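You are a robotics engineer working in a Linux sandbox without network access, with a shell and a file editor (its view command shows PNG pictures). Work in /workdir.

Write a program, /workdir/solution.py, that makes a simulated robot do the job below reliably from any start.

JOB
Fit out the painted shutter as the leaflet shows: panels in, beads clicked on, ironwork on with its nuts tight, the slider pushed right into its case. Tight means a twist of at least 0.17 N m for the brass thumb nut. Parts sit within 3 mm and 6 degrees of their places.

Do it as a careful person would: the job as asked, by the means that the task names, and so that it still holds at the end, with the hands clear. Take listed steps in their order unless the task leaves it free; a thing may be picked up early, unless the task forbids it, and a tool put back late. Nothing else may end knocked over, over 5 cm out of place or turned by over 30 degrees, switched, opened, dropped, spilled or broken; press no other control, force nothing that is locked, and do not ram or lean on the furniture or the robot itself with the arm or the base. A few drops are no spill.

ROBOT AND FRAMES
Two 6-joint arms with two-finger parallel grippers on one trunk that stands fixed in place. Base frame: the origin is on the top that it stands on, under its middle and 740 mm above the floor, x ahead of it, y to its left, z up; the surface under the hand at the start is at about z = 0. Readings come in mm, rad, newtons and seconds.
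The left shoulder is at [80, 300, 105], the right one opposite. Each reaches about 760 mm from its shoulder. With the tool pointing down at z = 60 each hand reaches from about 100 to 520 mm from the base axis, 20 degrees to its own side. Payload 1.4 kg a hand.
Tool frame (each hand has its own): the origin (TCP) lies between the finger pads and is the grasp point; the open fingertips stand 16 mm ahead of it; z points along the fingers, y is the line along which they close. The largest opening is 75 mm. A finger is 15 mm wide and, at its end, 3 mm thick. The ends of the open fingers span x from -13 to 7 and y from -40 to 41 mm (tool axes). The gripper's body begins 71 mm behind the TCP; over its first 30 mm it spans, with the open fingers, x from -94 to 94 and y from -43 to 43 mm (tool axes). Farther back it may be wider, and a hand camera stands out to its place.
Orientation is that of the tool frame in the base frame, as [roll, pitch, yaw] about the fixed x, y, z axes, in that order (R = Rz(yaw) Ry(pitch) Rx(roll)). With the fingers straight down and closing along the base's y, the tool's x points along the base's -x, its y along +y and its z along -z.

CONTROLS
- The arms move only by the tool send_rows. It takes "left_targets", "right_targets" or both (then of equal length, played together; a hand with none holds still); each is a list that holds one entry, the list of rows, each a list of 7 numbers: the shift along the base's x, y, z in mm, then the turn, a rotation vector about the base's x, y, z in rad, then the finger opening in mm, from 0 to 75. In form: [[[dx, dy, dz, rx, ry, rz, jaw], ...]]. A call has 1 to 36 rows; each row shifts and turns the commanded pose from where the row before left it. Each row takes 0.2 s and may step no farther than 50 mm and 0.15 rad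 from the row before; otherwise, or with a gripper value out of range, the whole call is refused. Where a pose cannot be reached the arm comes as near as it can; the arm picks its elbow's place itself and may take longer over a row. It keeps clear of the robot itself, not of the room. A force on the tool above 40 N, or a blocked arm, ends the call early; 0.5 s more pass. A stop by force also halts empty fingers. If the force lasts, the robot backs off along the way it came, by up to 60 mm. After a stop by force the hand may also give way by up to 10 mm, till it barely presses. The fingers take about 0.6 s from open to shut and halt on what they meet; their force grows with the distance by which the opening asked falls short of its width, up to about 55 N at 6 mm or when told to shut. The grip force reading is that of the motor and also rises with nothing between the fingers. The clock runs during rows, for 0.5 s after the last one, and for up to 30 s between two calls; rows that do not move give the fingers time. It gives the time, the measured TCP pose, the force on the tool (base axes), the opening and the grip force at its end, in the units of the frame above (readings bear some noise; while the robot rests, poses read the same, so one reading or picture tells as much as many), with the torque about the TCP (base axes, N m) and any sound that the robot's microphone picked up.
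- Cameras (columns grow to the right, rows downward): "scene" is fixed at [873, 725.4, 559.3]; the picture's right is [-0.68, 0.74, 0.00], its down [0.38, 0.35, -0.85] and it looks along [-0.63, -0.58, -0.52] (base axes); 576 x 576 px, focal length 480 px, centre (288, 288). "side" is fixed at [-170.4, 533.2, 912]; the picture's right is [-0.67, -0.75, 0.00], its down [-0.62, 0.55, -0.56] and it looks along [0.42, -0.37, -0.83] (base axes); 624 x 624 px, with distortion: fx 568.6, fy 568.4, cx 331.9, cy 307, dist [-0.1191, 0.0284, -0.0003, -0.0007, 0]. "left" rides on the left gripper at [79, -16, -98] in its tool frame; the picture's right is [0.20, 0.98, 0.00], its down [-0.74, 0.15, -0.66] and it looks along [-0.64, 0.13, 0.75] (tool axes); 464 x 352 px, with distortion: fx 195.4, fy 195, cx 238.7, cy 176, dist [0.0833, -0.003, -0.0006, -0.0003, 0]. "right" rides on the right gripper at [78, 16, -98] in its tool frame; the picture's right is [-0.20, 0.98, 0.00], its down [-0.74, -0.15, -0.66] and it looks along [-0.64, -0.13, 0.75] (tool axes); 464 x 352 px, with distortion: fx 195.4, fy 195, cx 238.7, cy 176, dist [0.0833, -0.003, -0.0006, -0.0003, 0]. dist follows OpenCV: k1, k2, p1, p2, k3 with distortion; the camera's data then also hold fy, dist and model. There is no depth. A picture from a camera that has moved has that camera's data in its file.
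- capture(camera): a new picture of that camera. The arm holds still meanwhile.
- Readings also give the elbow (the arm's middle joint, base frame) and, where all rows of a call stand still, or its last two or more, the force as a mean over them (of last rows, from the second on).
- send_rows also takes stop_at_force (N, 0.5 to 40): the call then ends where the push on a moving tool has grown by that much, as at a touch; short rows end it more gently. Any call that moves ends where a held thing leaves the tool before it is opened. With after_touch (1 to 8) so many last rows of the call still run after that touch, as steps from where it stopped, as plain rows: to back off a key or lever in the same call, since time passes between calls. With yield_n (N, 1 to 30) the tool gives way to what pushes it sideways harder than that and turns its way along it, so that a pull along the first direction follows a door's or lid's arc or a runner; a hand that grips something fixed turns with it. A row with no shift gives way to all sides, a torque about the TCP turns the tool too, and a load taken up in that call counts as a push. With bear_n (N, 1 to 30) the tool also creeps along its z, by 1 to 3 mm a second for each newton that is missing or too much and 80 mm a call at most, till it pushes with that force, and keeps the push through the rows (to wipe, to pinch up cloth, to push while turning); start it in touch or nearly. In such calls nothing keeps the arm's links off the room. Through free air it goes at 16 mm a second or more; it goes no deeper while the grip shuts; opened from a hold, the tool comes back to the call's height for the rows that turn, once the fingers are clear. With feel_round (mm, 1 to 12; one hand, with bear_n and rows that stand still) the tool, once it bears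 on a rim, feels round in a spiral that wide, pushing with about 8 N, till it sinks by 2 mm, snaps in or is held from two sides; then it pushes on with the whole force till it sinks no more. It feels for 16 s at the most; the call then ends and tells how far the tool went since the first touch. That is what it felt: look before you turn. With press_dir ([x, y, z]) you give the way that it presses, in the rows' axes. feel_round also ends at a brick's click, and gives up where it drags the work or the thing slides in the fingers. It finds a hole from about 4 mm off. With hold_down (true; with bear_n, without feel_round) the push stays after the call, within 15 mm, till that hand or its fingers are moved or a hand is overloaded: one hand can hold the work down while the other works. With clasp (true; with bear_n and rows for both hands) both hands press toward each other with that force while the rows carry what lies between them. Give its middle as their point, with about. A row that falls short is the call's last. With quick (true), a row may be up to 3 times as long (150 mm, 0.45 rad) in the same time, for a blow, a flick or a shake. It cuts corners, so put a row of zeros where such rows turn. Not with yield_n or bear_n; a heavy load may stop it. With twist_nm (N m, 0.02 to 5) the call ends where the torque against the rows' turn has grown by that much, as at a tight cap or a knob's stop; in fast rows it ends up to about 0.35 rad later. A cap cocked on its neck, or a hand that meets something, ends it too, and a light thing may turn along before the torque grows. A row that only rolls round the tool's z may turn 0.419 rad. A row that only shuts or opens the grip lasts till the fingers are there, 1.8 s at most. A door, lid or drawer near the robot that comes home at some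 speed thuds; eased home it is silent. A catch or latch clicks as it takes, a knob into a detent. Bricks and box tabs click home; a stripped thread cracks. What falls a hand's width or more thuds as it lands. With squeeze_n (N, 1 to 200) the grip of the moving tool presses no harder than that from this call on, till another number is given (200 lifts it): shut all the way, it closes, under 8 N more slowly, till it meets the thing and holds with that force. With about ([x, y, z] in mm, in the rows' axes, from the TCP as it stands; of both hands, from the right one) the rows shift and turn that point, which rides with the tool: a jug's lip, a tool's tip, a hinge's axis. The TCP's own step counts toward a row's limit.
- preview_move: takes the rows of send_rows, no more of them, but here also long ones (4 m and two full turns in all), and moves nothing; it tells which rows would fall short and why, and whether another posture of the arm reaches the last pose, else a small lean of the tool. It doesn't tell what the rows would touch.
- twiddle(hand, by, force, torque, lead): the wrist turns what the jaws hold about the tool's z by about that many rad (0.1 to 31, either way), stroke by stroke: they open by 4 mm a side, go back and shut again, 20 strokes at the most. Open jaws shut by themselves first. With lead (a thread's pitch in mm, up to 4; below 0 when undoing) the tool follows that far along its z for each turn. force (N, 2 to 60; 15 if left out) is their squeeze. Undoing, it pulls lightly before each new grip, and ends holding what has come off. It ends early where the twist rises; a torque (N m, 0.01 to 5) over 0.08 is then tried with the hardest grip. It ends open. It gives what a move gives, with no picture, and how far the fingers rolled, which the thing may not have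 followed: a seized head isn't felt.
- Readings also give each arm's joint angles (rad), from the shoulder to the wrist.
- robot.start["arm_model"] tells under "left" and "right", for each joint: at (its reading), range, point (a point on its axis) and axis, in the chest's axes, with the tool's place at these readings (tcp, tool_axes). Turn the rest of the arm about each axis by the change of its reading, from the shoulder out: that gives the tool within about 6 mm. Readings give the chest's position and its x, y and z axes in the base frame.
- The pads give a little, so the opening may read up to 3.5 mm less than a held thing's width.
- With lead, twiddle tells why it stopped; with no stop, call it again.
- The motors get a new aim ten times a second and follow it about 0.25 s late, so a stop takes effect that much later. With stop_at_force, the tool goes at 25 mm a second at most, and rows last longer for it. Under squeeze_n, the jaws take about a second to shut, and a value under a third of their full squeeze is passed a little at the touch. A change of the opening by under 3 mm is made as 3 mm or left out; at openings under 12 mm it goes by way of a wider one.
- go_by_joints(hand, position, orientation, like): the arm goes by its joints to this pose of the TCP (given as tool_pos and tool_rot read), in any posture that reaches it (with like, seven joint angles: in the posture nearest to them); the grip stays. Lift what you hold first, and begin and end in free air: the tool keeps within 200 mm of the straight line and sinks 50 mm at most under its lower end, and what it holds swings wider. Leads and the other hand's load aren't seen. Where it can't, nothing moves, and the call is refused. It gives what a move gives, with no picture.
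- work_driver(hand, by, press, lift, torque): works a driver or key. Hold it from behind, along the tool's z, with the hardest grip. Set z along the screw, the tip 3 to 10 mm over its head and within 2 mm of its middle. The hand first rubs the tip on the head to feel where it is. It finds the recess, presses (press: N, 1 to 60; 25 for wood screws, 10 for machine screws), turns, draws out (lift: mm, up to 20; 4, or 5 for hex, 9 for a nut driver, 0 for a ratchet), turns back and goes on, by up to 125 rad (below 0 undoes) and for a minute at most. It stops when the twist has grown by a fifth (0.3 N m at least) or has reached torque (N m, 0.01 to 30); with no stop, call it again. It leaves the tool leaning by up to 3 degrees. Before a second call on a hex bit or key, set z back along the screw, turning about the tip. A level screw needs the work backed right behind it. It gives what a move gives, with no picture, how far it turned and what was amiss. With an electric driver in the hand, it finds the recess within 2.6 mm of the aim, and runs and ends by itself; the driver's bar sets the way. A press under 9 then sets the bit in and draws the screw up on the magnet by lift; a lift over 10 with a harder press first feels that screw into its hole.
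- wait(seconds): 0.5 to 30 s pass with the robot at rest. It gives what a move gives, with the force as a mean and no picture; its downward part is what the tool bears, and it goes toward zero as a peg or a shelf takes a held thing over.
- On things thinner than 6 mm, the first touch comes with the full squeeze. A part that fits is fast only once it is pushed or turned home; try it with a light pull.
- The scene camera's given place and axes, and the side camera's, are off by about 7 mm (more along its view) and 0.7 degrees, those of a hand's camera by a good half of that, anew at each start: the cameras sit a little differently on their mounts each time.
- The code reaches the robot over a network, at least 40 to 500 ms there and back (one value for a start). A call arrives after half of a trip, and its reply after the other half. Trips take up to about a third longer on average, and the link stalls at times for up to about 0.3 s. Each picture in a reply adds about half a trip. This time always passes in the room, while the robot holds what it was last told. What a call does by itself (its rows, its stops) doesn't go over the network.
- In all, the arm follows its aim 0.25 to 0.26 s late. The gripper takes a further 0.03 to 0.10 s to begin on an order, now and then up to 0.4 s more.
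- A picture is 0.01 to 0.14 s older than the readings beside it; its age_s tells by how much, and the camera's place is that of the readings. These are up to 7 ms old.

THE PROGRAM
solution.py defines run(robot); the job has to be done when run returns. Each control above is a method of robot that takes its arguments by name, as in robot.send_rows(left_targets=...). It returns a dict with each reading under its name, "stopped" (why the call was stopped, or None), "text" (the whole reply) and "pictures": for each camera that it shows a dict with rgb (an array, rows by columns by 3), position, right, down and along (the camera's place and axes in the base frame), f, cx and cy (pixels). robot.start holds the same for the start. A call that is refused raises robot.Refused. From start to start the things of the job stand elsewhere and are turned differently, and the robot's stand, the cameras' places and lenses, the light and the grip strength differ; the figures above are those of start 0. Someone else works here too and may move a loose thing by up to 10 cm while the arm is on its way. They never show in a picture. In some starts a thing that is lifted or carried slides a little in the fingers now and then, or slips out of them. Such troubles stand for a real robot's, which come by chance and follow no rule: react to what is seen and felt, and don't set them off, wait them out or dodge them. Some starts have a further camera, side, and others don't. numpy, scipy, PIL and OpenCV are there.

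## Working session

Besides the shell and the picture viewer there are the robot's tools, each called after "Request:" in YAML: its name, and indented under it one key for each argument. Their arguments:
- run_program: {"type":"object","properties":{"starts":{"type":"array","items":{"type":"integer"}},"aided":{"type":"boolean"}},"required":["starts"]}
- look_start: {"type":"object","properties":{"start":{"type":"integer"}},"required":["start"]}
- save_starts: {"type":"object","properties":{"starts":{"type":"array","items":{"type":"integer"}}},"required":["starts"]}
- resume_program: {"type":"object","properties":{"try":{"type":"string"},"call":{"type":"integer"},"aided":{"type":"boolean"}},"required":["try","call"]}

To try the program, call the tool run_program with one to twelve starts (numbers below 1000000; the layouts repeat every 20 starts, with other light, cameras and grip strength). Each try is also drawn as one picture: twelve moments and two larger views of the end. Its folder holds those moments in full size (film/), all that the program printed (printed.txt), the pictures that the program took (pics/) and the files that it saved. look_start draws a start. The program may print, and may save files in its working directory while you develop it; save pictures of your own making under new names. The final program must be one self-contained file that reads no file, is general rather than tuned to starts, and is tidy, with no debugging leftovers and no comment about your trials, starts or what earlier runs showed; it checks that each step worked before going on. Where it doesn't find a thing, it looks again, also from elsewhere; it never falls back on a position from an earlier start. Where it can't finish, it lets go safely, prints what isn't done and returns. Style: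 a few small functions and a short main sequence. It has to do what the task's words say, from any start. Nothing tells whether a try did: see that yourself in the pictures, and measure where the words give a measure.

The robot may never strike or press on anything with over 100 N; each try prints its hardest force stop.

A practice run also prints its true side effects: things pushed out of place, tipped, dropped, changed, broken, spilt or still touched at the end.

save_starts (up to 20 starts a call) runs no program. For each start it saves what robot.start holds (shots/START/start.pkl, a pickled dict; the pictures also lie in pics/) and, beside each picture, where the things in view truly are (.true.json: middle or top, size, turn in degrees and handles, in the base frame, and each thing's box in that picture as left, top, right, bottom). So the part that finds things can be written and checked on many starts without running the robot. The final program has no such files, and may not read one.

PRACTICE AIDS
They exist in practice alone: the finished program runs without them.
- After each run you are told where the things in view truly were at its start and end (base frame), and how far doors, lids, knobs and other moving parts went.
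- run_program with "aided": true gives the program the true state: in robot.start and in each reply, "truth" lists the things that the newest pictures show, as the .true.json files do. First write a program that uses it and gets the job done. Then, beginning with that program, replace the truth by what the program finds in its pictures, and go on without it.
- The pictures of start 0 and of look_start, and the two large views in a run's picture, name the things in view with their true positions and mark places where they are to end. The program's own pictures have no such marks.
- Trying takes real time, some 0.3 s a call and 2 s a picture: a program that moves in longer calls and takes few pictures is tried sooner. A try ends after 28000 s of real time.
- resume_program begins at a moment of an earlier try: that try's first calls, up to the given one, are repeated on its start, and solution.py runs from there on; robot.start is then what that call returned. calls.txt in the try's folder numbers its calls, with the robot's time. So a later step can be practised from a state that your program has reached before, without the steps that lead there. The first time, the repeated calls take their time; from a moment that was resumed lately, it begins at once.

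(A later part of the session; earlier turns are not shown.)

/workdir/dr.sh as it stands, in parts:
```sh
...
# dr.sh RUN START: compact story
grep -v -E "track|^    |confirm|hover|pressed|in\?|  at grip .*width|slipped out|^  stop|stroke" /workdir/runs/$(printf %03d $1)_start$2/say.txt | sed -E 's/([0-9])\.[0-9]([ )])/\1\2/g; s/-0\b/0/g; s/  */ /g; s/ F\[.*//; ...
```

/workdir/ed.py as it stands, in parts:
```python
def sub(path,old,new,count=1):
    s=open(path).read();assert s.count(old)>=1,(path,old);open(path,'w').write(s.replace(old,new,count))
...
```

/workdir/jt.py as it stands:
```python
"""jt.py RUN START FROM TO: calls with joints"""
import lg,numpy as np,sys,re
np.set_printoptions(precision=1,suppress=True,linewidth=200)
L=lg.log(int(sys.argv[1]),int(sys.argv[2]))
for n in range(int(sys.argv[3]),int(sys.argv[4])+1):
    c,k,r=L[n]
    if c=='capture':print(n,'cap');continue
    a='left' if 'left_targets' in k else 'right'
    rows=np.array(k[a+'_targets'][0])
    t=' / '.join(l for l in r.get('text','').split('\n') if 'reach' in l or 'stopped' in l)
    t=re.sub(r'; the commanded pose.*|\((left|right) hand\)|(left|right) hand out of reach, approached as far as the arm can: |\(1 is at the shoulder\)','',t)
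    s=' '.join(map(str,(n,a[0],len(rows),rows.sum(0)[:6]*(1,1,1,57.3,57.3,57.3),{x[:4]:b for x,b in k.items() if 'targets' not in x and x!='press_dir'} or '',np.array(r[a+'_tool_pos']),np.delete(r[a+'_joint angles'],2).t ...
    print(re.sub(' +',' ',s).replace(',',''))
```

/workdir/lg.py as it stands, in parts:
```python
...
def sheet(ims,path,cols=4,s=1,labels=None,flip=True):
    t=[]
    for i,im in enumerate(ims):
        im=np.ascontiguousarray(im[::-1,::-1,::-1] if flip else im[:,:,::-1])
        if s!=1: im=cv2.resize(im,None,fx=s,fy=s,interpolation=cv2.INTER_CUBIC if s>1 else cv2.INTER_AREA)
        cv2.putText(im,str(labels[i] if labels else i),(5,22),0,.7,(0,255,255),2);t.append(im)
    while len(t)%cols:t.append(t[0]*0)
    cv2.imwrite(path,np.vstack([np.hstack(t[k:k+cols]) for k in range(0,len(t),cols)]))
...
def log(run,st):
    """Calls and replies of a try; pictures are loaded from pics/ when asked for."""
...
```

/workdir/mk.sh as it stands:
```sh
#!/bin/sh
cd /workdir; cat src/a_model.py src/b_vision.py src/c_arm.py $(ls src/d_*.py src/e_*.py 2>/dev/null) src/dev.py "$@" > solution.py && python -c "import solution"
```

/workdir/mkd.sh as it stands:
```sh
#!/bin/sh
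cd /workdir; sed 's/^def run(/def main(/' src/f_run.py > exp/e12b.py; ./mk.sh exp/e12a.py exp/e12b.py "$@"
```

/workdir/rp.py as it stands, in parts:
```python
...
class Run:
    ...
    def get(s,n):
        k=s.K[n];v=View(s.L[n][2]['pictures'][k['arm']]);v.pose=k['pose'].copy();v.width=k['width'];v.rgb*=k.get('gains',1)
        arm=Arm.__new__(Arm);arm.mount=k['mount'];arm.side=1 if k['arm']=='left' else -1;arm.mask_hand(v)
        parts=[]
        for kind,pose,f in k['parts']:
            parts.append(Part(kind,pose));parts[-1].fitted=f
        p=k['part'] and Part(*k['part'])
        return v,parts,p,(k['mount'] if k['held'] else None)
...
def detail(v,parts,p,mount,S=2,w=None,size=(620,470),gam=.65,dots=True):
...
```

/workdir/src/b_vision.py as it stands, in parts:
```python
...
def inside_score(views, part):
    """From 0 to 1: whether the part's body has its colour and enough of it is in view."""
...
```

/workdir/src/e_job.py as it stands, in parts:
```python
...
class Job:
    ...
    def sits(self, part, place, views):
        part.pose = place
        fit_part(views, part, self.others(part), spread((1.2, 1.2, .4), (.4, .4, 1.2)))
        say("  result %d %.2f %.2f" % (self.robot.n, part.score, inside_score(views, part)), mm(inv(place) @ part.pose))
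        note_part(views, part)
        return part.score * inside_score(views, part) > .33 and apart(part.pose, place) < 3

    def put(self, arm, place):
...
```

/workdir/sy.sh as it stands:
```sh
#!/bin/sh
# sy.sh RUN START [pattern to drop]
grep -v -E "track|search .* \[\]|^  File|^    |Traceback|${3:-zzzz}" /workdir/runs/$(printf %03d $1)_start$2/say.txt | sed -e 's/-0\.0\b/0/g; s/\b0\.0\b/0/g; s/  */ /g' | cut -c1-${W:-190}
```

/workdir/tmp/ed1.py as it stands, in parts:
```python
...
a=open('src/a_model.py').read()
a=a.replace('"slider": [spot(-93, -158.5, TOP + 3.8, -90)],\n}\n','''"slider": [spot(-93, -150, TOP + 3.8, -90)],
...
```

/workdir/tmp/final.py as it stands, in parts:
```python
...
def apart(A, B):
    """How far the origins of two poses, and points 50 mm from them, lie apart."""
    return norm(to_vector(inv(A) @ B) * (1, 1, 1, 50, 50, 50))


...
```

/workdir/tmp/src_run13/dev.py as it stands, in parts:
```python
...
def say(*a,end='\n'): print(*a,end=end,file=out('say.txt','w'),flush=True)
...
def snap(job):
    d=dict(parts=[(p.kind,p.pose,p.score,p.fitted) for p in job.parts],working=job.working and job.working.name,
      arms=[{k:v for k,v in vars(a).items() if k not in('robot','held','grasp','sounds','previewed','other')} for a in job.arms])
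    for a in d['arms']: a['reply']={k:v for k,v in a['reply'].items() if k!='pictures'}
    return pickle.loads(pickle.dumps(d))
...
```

View /workdir/v/a.png

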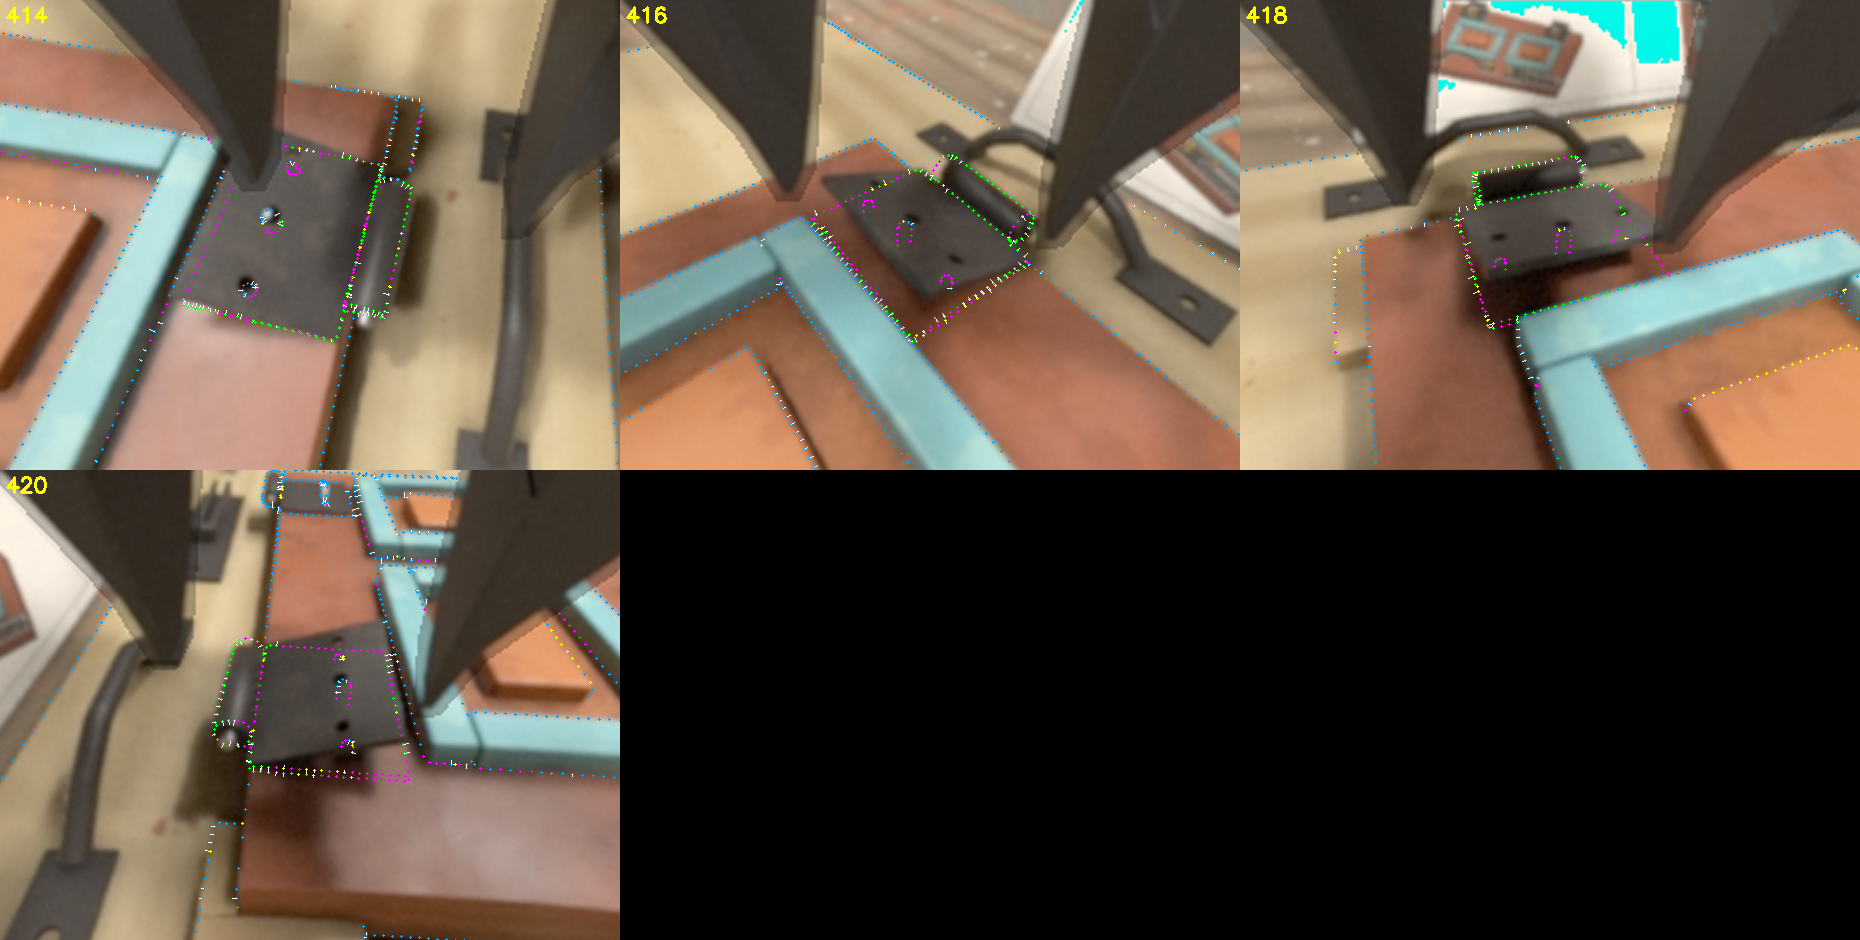

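```bash
cd /workdir && cat > t53.py <<'E'
import glob,re,collections,numpy as np,sys
S=collections.defaultdict(list)
for f in glob.glob('runs/%s_start*/say.txt'%sys.argv[1]):
    kind=None
    for l in open(f):
        m=re.match(r'([a-z ]+?) \d+ (left|right) tilt',l)
        if m:kind=m.group(1)
        m=re.match(r'  result (\d+) ([\d.]+) ([\d.]+) \((.*)\)',l)
        if m:S[kind].append((float(m.group(2))*float(m.group(3)),f[6:8]+'/'+f.split('start')[1].split('/')[0]+':'+m.group(1),np.array(m.group(4).split(),float)))
for k,v in S.items():
    v.sort(key=lambda a:a[0]);print(k,len(v),np.percentile([a[0] for a in v],[10,50]).round(2),' '.join('%.2f(%s)'%a[:2] for a in v[:5]),np.abs([a[2] for a in v]).max(0))
E
python t53.py '01[0-4]'
```

```text
panel 50 [0.55 0.71] 0.51(14/50:59) 0.51(10/2:59) 0.52(10/5:71) 0.52(10/1:61) 0.55(12/37:64) [0.8 0.5 0.7 0.3 0.5 0.4]
long bead 100 [0.65 0.76] 0.49(11/6:259) 0.55(11/12:250) 0.59(11/9:260) 0.61(10/0:190) 0.62(11/13:237) [1.  0.7 0.4 0.3 0.3 0.6]
short bead 100 [0.71 0.78] 0.65(14/55:339) 0.67(14/50:334) 0.68(10/16:368) 0.68(14/42:336) 0.69(13/4:214) [0.8 0.7 0.3 0.2 0.2 0.9]
hinge 59 [0.55 0.73] 0.05(10/18:466) 0.21(10/18:473) 0.21(13/37:171) 0.24(14/50:420) 0.31(13/37:165) [1.4 1.4 1.2 0.4 0.5 1.9]
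case 28 [0.66 0.76] 0.52(10/0:436) 0.55(10/19:533) 0.58(14/42:556) 0.70(10/17:773) 0.71(10/11:428) [0.9 0.7 0.6 0.2 0.2 0.4]
handle 28 [0.58 0.63] 0.42(10/1:621) 0.51(11/12:838) 0.57(11/13:856) 0.58(12/14:507) 0.59(14/50:523) [1.  0.7 0.5 0.5 0.2 0.3]
nut 111 [0.58 0.72] 0.15(11/9:909) 0.49(12/37:864) 0.50(11/12:1105) 0.52(12/37:981) 0.52(10/19:981) [1.3 1.5 0.3 0.1 0.1 0.1]
slider 15 [0.43 0.66] 0.38(14/51:1156) 0.39(10/2:1386) 0.48(14/42:1058) 0.49(10/16:1290) 0.50(14/50:1047) [1.2 0.9 0.1 0.  0.1 0.5]
```

```bash
cd /workdir && sed -i 's/v\[:5\]/v[:9 if k=="hinge" else 4]/' t53.py; python t53.py '01[0-4]' | grep hinge; for a in "10 18 466" "13 37 165" "14 50 414"; do set -- $a; echo "== $a"; W=130 ./sy.sh $1 $2 'confirm' | grep -B6 -A6 "result $3" | sed -E 's/(locate [0-9.]+ [0-9]+ [a-z ]+[0-9]) [0-9. ]*/\1 /' ; done; python rp.py 14 51 1156 300
```

```text
hinge 59 [0.55 0.73] 0.05(10/18:466) 0.21(10/18:473) 0.21(13/37:171) 0.24(14/50:420) 0.31(13/37:165) 0.32(14/50:414) 0.61(12/37:494) 0.61(10/2:467) 0.63(13/37:112) [1.4 1.4 1.2 0.4 0.5 1.9]
== 10 18 466
 in? 437 (8.1 -14.4 5.0 3.8 -1.1 0.5) F[2. 2.2 6.7] w14.6 went since the first touch: [-0.6, 0.3, 2.0]
 in? 439 (1.8 -2.1 3.5 -1.1 -0.8 0.4) F[ 5.3 -0.3 10.9] w14.6 
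 hover 453 (-2.0 -0.5 12.8 -0.3 0.3 0)
 in? 456 (0.8 -2.3 3.7 0.1 -1.2 0.1) F[ 1.9 -0.3 10.4] w14.6 
 in? 457 (6.1 -9.9 3.9 3.8 0.3 -1.0) F[ 4.7 2.7 10.1] w14.6 went since the first touch: [0.1, -0.5, 1.8]
 in? 459 (1.7 -1.4 2.4 -0.1 -0.9 0.6) F[1.3 2.7 8.3] w14.6 
 result 466 0.05 1.00 (0.4 1.2 0.1 0 0 0.5)
 result 473 0.21 1.00 (-1.4 -1.4 -0.1 -0.2 -0.1 -0.7)
 TROUBLE 473 it does not sit fast in its place F[1.6 1.3 0.8] w74.9 
 locate 0.34 480 hinge 3 (94.4 -123.6 42.4 -13.4 7.4 -92.3)
hinge 480 left tilt 20 cost 0.4 (179.9 384.4 8.9 0.1 0 91.9) -> (103.1 -125.0 36.7 0 0 -90.0)
 at grip (0.5 -0.2 -0.1 -0.3 -0.1 -0.2) width 14.9 (0.6 -0.4 -0.3 -0.2 0 -0.1)
 SLID (-0.3 -0.3 1.3 -2.0 1.7 1.2) 0.39 0.62
== 13 37 165
hinge 133 right tilt -5 cost 0 (-89.8 319.6 9.0 0 0 135.3) -> (103.1 125.0 36.7 0 0 -90.0)
 mistrust 0.50 0.40 [-0.1 -0.3 -0.2]
 mistrust 0.40 0.37 [-0.4 -0.3 -0.1]
 at grip (0.5 0 0 -0.1 -0.1 0) width 15.0 (0.2 -0.5 0.1 0 0 0)
 hover 156 (0.5 0.3 15.3 0.2 0.1 0.2)
 in? 159 (-2.2 -0.2 0 -0.3 1.3 -0.2) F[ 1.3 -2.3 10.8] w14.8 
 result 165 0.31 1.00 (0.5 -0.2 0.1 -0.1 -0.1 1.9)
 result 171 0.21 1.00 (-1.2 -0.3 0.5 -0.2 0.1 0.8)
 TROUBLE 171 it does not sit fast in its place F[ 0.7 0.7 -0.2] w74.8 
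 locate 0.72 178 hinge 3 
hinge 178 right tilt 35 cost 1.7 (104.2 125.7 44.5 -16.1 15.8 -88.8) -> (103.1 125.0 36.7 0 0 -90.0)
 at grip (-0.5 0 0 -0.2 -0.3 0) width 49.2 (-0.5 0.1 0.3 -0.1 0 -0.1)
 hover 195 (-0.4 -0.2 15.4 0 0.1 0.1)
== 14 50 414
 in? 377 (-0.6 -0.4 -1.6 0.3 0.1 0) F[ 1.1 -1.8 11.6] w14.8 
 result 383 0.68 1.00 (-0.2 -0.3 0 0.1 -0.2 0)
hinge 384 left tilt -10 cost 0.1 (152.9 380.8 8.8 0.1 0.1 83.7) -> (103.1 125.0 36.7 0 0 -90.0)
 at grip (-0.3 0.8 -0.6 -0.1 0.3 -0.1) width 15.2 (0 0.6 -0.6 -0.1 0.3 -0.2)
 hover 405 (-0.1 -0.1 15.6 -0.2 0.1 0.2)
 in? 408 (1.3 0.1 -0.1 0.1 -0.9 0) F[-0.3 1.3 5.4] w14.8 
 result 414 0.32 1.00 (-0.2 -0.1 0.1 -0.1 0.1 -1.6)
 result 420 0.24 1.00 (0.1 -0.7 0.3 0.2 -0.1 -1.0)
 TROUBLE 420 it does not sit fast in its place F[-1.4 0.7 -0.1] w74.5 
 locate 0.63 427 hinge 3 
hinge 427 left tilt 35 cost 1.7 (103.6 124.4 45.0 -15.8 16.6 -90.2) -> (103.1 125.0 36.7 0 0 -90.0)
 at grip (-0.3 -0.1 0 -0.1 -0.2 -0.1) width 49.5 (-0.6 0.6 0 -0.1 -0.2 0)
 SLID (-0.6 -0.2 -0.8 0.5 0.3 1.6) 0.38 0.64
```

```bash
cd /workdir && python - <<'E'
from rp import *
ims=[detail(*Run(14,s).get(n),w=330) for s,n in((51,1156),(42,1058),(50,1047))]
lg.sheet(ims,'v/a.png',cols=3)
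E
for s in 51 43 42 45 50; do W=110 ./sy.sh 14 $s 'confirm|at grip' | sed -n '/^slider/,$p' | grep -v calls; done
```

```text
slider 1122 right tilt 0 cost 0 (159.0 -338.0 8.9 0 0 -91.0) -> (-93.0 -150.0 40.5 0 0 -90.0)
 hover 1142 (112.0 0.5 0 -0.1 0 0.1)
 in? 1145 (76.4 5.0 10.1 2.0 -13.0 3.7) F[-0.2 -5.1 -1.5] w15.6 
 in? 1146 (4.6 8.6 15.3 3.7 -15.3 7.6) F[-0.8 -1.3 1.5] w15.1 went since the first touch: [0, 74.4, 3.1] / row
 in? 1148 (-1.2 -1.0 4.7 0.2 -3.3 1.1) F[ 1.2 -6.3 5.1] w15.0 
 pressed 18 [ -91.7 -149.1 48.5] F[ 1.7 -13.1 7.1] w15.0 
 result 1156 0.38 1.00 (-0.6 -0.6 -0.1 0 -0.1 0.4)
slider 1044 right tilt 0 cost 0 (182.1 -377.2 9.0 0 0 -87.4) -> (-93.0 -150.0 40.5 0 0 -90.0)
 mistrust 0.46 0.44 0.39 [-1.5 -0.2 0.5]
 SLID (-0.8 0.2 -2.2 -0.1 -0.3 0.3) 0.60 0.87
 hover 1066 (112.9 -0.4 -0.3 0 -0.2 0)
 in? 1069 (-0.3 -0.2 6.0 0 -4.1 -0.4) F[ 1.1 -7.1 -5.8] w14.8 
 pressed 18 [ -93.5 -149.4 51.4] F[ 1.6 -15.3 -13.1] w14.8 
 result 1076 0.69 1.00 (-1.2 -0.2 0.1 0 0 0.1)
slider 1024 right tilt 0 cost 0 (176.9 -307.9 9.0 0 0 69.4) -> (-93.0 -150.0 40.5 0 0 -90.0)
 hover 1048 (112.7 0.3 0 0.1 -0.1 0)
 in? 1051 (-0.2 -0.5 4.0 -0.2 -4.3 0.2) F[ 0.5 -7.2 -4.2] w14.8 
 pressed 18 [ -93.8 -149.6 49.7] F[ -0.3 -16.7 -16.5] w14.8 
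 result 1058 0.48 1.00 (0.1 -0.3 0 0 0 0.2)
slider 992 right tilt 30 cost 1.0 (185.3 -316.5 8.9 0 0 -89.8) -> (-93.0 -150.0 40.5 0 0 -90.0)
 hover 1019 (112.4 -0.4 -0.1 -0.1 -0.1 0)
 in? 1022 (0.4 0.1 3.4 0.4 -4.2 -0.8) F[ 1.8 -10.5 -8.9] w15.0 
 pressed 18 [ -93.7 -149.6 47.2] F[ 3.4 -17.3 -17.9] w15.0 
 result 1029 0.75 1.00 (-0.4 -0.5 -0.1 0 0.1 0.4)
slider 1014 right tilt 0 cost 0 (185.2 -316.3 9.0 0 0 -89.8) -> (-93.0 -150.0 40.5 0 0 -90.0)
 mistrust 0.50 0.35 0.40 [0.6 0.3 0.4]
 hover 1037 (112.7 0.1 0.5 -0.1 -0.1 -0.1)
 in? 1040 (-1.1 -1.0 3.8 0.2 -3.9 0.3) F[ 0.3 -7.5 -5.2] w14.8 
 pressed 18 [ -94.3 -147.9 49.1] F[ 1.9 -16.7 -18.1] w14.8 
 result 1047 0.50 1.00 (0.1 -0.4 0 0 0 0.3)
```

View /workdir/v/a.png

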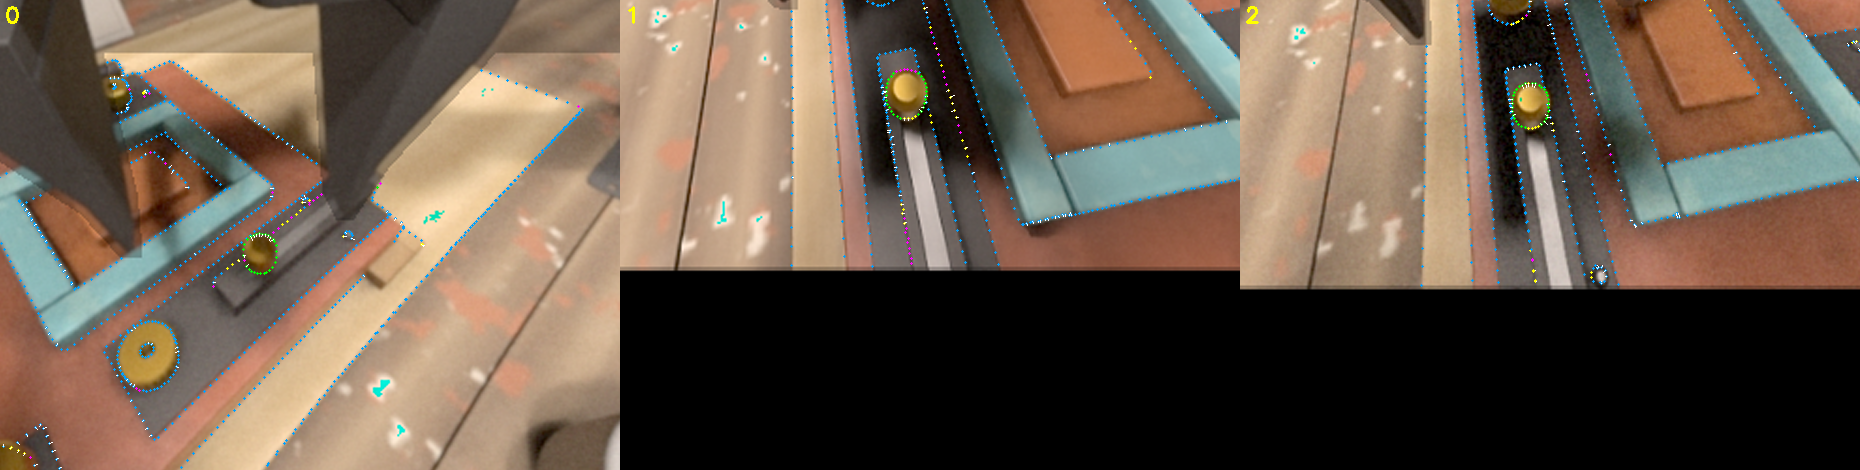

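```bash
cd /workdir && python jt.py 14 51 1138 1150 | cut -c1-250; python - <<'E'
import lg
L=lg.log(14,51)
for n in (1143,1144,1145,1146): print(n,[l[:230] for l in L[n][2]['text'].split('\n') if not l.startswith(('left_','right_','chest','time'))])
E
head -2 runs/014_start51/say.txt
```

```text
1138 r 2 [-1.7 -0.5 1.5 -0.1 0.1 0.4] [176.1 -43.9 84.5] [0.979 -0.021 2.012 1.079 1.557 1.52] F [-0.5 -1.8 -1.6] 14.8 
1139 r 2 [-0. -1.2 -0.2 0. -0.1 0.1] [175.8 -45.3 83.9] [0.979 -0.024 2.018 1.077 1.557 1.517] F [0.1 0.4 0. ] 14.8 
1140 cap
1141 r 2 [ 0.4 3.4 0.9 0.2 -0. -0.1] [176.4 -41.5 85.8] [0.984 -0.017 2.004 1.079 1.557 1.517] F [ 0.5 0. -1.4] 14.8 
1142 r 2 [-0.2 -0.4 -1. -0.1 0.1 -0.4] [176.7 -41.5 84.8] [0.983 -0.016 2.005 1.079 1.557 1.522] F [-1.2 0.4 -1. ] 14.8 
1143 r 1 [-0.6 3.6 0.1 -0. -0. -0.1] {'stop': 12} [176.3 -39.3 84. ] [0.99 -0.005 1.998 1.077 1.557 1.527] F [-0.5 -0.6 -1.6] 14.8 
1144 r 3 [ -2.6 114.2 2.6 0.6 0.5 -0.1] {'stop': 14} [175.2 0.1 82.3] [1.119 0.255 1.696 1.265 1.667 1.618] F [ 0.7 -0.6 1.7] 15.3 stopped in row 3 : the force on the tool changed by as much as was asked
1145 r 6 [0. 0. 0. 0. 0. 0.] {'bear': 10} [174.7 2.5 81.9] [1.134 0.3 1.639 1.314 1.689 1.62] F [-0.2 -5.1 -1.5] 15.6 
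1146 r 6 [0. 0. 0. 0. 0. 0.] {'bear': 12 'feel': 3} [172.7 75.5 85.4] [1.23 0.609 1.173 1.503 1.719 1.653] F [-0.8 -1.3 1.5] 15.1 stopped in row 6 : it sank and bears again or is held from two sides
1147 r 3 [ 1. -0.6 1.2 15.4 3.9 -7.1] {'stop': 14} [171.2 72.9 88.9] [1.162 0.36 1.548 1.162 1.559 1.689] F [ 1.8 -0.3 8.1] 14.8 
1148 r 6 [0. 0. 0. 0. 0. 0.] {'bear': 10} [171.5 75.3 87.9] [1.176 0.412 1.473 1.23 1.583 1.698] F [ 1.2 -6.3 5.1] 15.0 
1149 r 6 [0. 0. 0. 0. 0. 0.] {'bear': 18} [172. 78.1 85.9] [1.197 0.503 1.339 1.351 1.628 1.7] F [ 1.7 -13.1 7.1] 15.0 
1150 r 6 [0. 0. 0. 0. 0. 0.] {'bear': 1} [171.4 76.6 86.6] [1.19 0.468 1.391 1.307 1.613 1.707] F [ 1.9 -5.4 9.6] 15.0 
1143 ["right joints allow a turn about the tool's z of: [0.349, -3.84]"]
1144 ["right joints allow a turn about the tool's z of: [0.349, -3.84]", "stopped in row 3 (right hand): the force on the tool changed by as much as was asked; the commanded pose now lies on the row's line, as far along as the tool got"]
1145 ["right joints allow a turn about the tool's z of: [0.349, -3.84]"]
1146 ["right joints allow a turn about the tool's z of: [0.349, -0.349]", 'the right tool went since the first touch: [0.0, 74.4, 3.1]', 'stopped in row 6 (right hand): it sank and bears again, or is held from two sides; the commanded pose is now the measured one']
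0.78 0.82 0.84 0.75 0.75 0.78 0.54 [-8.8  2.  -0.7] [-0.1 -1.  -0.2  0.9  0.2  0.8  0.4 -7.1] [110.8 123.  120.9]
0.73 0.72 0.75 0.76 0.75 0.72 0.79 [ 3.2  5.7 -1.2] [ 0.4 -0.9  0.   0.4  1.2  2.8 -0.3  0.9] [135.4 130.4 128. ]
```

```bash
cd /workdir && python - <<'E'
from ed import *
sub(J,'''        return part.score * inside_score(views, part) > .33 and apart(part.pose, place) < 3
''','''        least = .3 if part.kind == "slider" else .35 + .13 / len(views)    # of the slider, only the knob shows
        return part.score * inside_score(views, part) > least and apart(part.pose, place) < 3
''')
sub('src/dev.py',"'previewed','other')","'previewed','other','strokes')")
E
./mkd.sh; export OMP_NUM_THREADS=1 OPENBLAS_NUM_THREADS=1; (timeout 570 python -u mock.py 15 > tmp/m.txt 2>&1 & timeout 570 python -u mock.py 4 5 > tmp/m2.txt 2>&1; wait); tail -3 tmp/m.txt | cut -c1-200; grep -E "^nut|stroke " tmp/m.txt | cut -c1-100; tail -3 tmp/m2.txt | cut -c1-200
```

```text
The shutter is fitted out.
calls 765 previews 959 cpu 157 waited 28 wall 159 sim 693.0000000000206 MB 269
left over: [] time 693.0000000000206 previews 959
nut 401 right tilt 0 cost 4.4 (-103.1 -367.2 9.0 -0.0 0.0 -0.2) -> (-90.0 -240.0 9.0 0.0 0.0 0.0)
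nut 418 left tilt 10 cost 1.4 (-90.0 -240.0 9.0 0.0 0.0 0.0) -> (88.3 125.0 39.7 0.0 0.0 140.0)
  stroke 33 0 [1][1][1][1][1][1][1][1][1]
nut 468 right tilt 10 cost 1.4 (86.9 -418.2 9.0 -0.0 0.0 -0.2) -> (88.3 -125.0 39.7 0.0 0.0 60.0)
  stroke 33 2 [2][2][2][2][2][2][2][2][2][2]
nut 519 right tilt 0 cost 7.7 (-25.1 -418.1 9.0 -0.0 0.0 -0.5) -> (-90.0 -240.0 9.0 0.0 0.0 0.0)
nut 536 left tilt 10 cost 4.6 (-90.0 -240.0 9.0 0.0 0.0 -0.0) -> (-93.0 175.0 39.7 0.0 0.0 140.0)
  stroke 11 2 [1][1][1][1][1][1][1][1][1][1][1][1][1][1][1][1][1][1][1][1][1][1][1][1][1][1][1][1][1
nut 632 right tilt 20 cost 2.2 (30.9 -417.7 9.0 -0.0 -0.0 -0.2) -> (-93.0 15.0 39.7 0.0 0.0 40.0)
  stroke 25 3 [2][0][0][0][0][0][0][0][1][1][1][1][1]
nut 689 right tilt 10 cost 1.3 (142.6 -418.4 9.0 0.0 0.0 -0.1) -> (-93.0 -45.0 39.7 0.0 0.0 80.0)
  stroke 33 1 [2][0][0][0][0][0][0][0][0]
  locate 0.74 904 nut 3 0.74 0.74 (-10.2 -321.0 20.0 66.9 72.6 72.8)
nut 904 right tilt -20 cost 5.4 (-10.2 -321.0 20.0 66.9 72.6 72.8) -> (88.3 -401.7 10.7 6.8 16.5 134.2)
  confirm 906 0.66 (0.2 0.0 -0.3 0.0 -1.5 -0.0) 0.00
```

```bash
cd /workdir && grep -E "^[a-z].* tilt|TROUBLE|Trace" tmp/m2.txt | cut -c1-60 | tail -14
```

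```text
nut 665 left tilt 10 cost 1.4 (-185.1 -80.4 -0.1 -0.4 0.5 -0
nut 715 right tilt 10 cost 1.4 (86.5 -418.1 9.0 0.0 0.0 0.5)
  TROUBLE 724 it slipped out of the fingers F[-0.2  0.3 -0.4
nut 731 right tilt -30 cost 7.3 (115.3 -252.6 28.8 -179.6 -3
nut 753 right tilt -25 cost 4.3 (-6.5 -286.9 20.1 40.9 100.4
nut 775 right tilt 10 cost 1.4 (0.1 -280.1 9.0 0.4 0.0 -0.9)
  TROUBLE 786 it slipped out of the fingers F[-0.2  0.3 -0.4
nut 793 right tilt 0 cost 7.0 (83.0 -133.2 51.0 22.8 108.9 1
nut 815 right tilt -25 cost 4.3 (-7.1 -286.8 20.0 41.6 99.1 
nut 837 right tilt 10 cost 1.4 (0.0 -280.1 9.0 0.3 -0.0 -1.5
  TROUBLE 852 it slipped out of the fingers F[-0.2  0.3 -0.4
nut 859 right tilt 0 cost 9.9 (87.8 -129.7 67.7 -145.7 49.5 
nut 882 right tilt -30 cost 7.2 (0.0 -319.8 28.3 -179.8 1.2 
nut 904 right tilt -20 cost 5.4 (-10.2 -321.0 20.0 66.9 72.6
```

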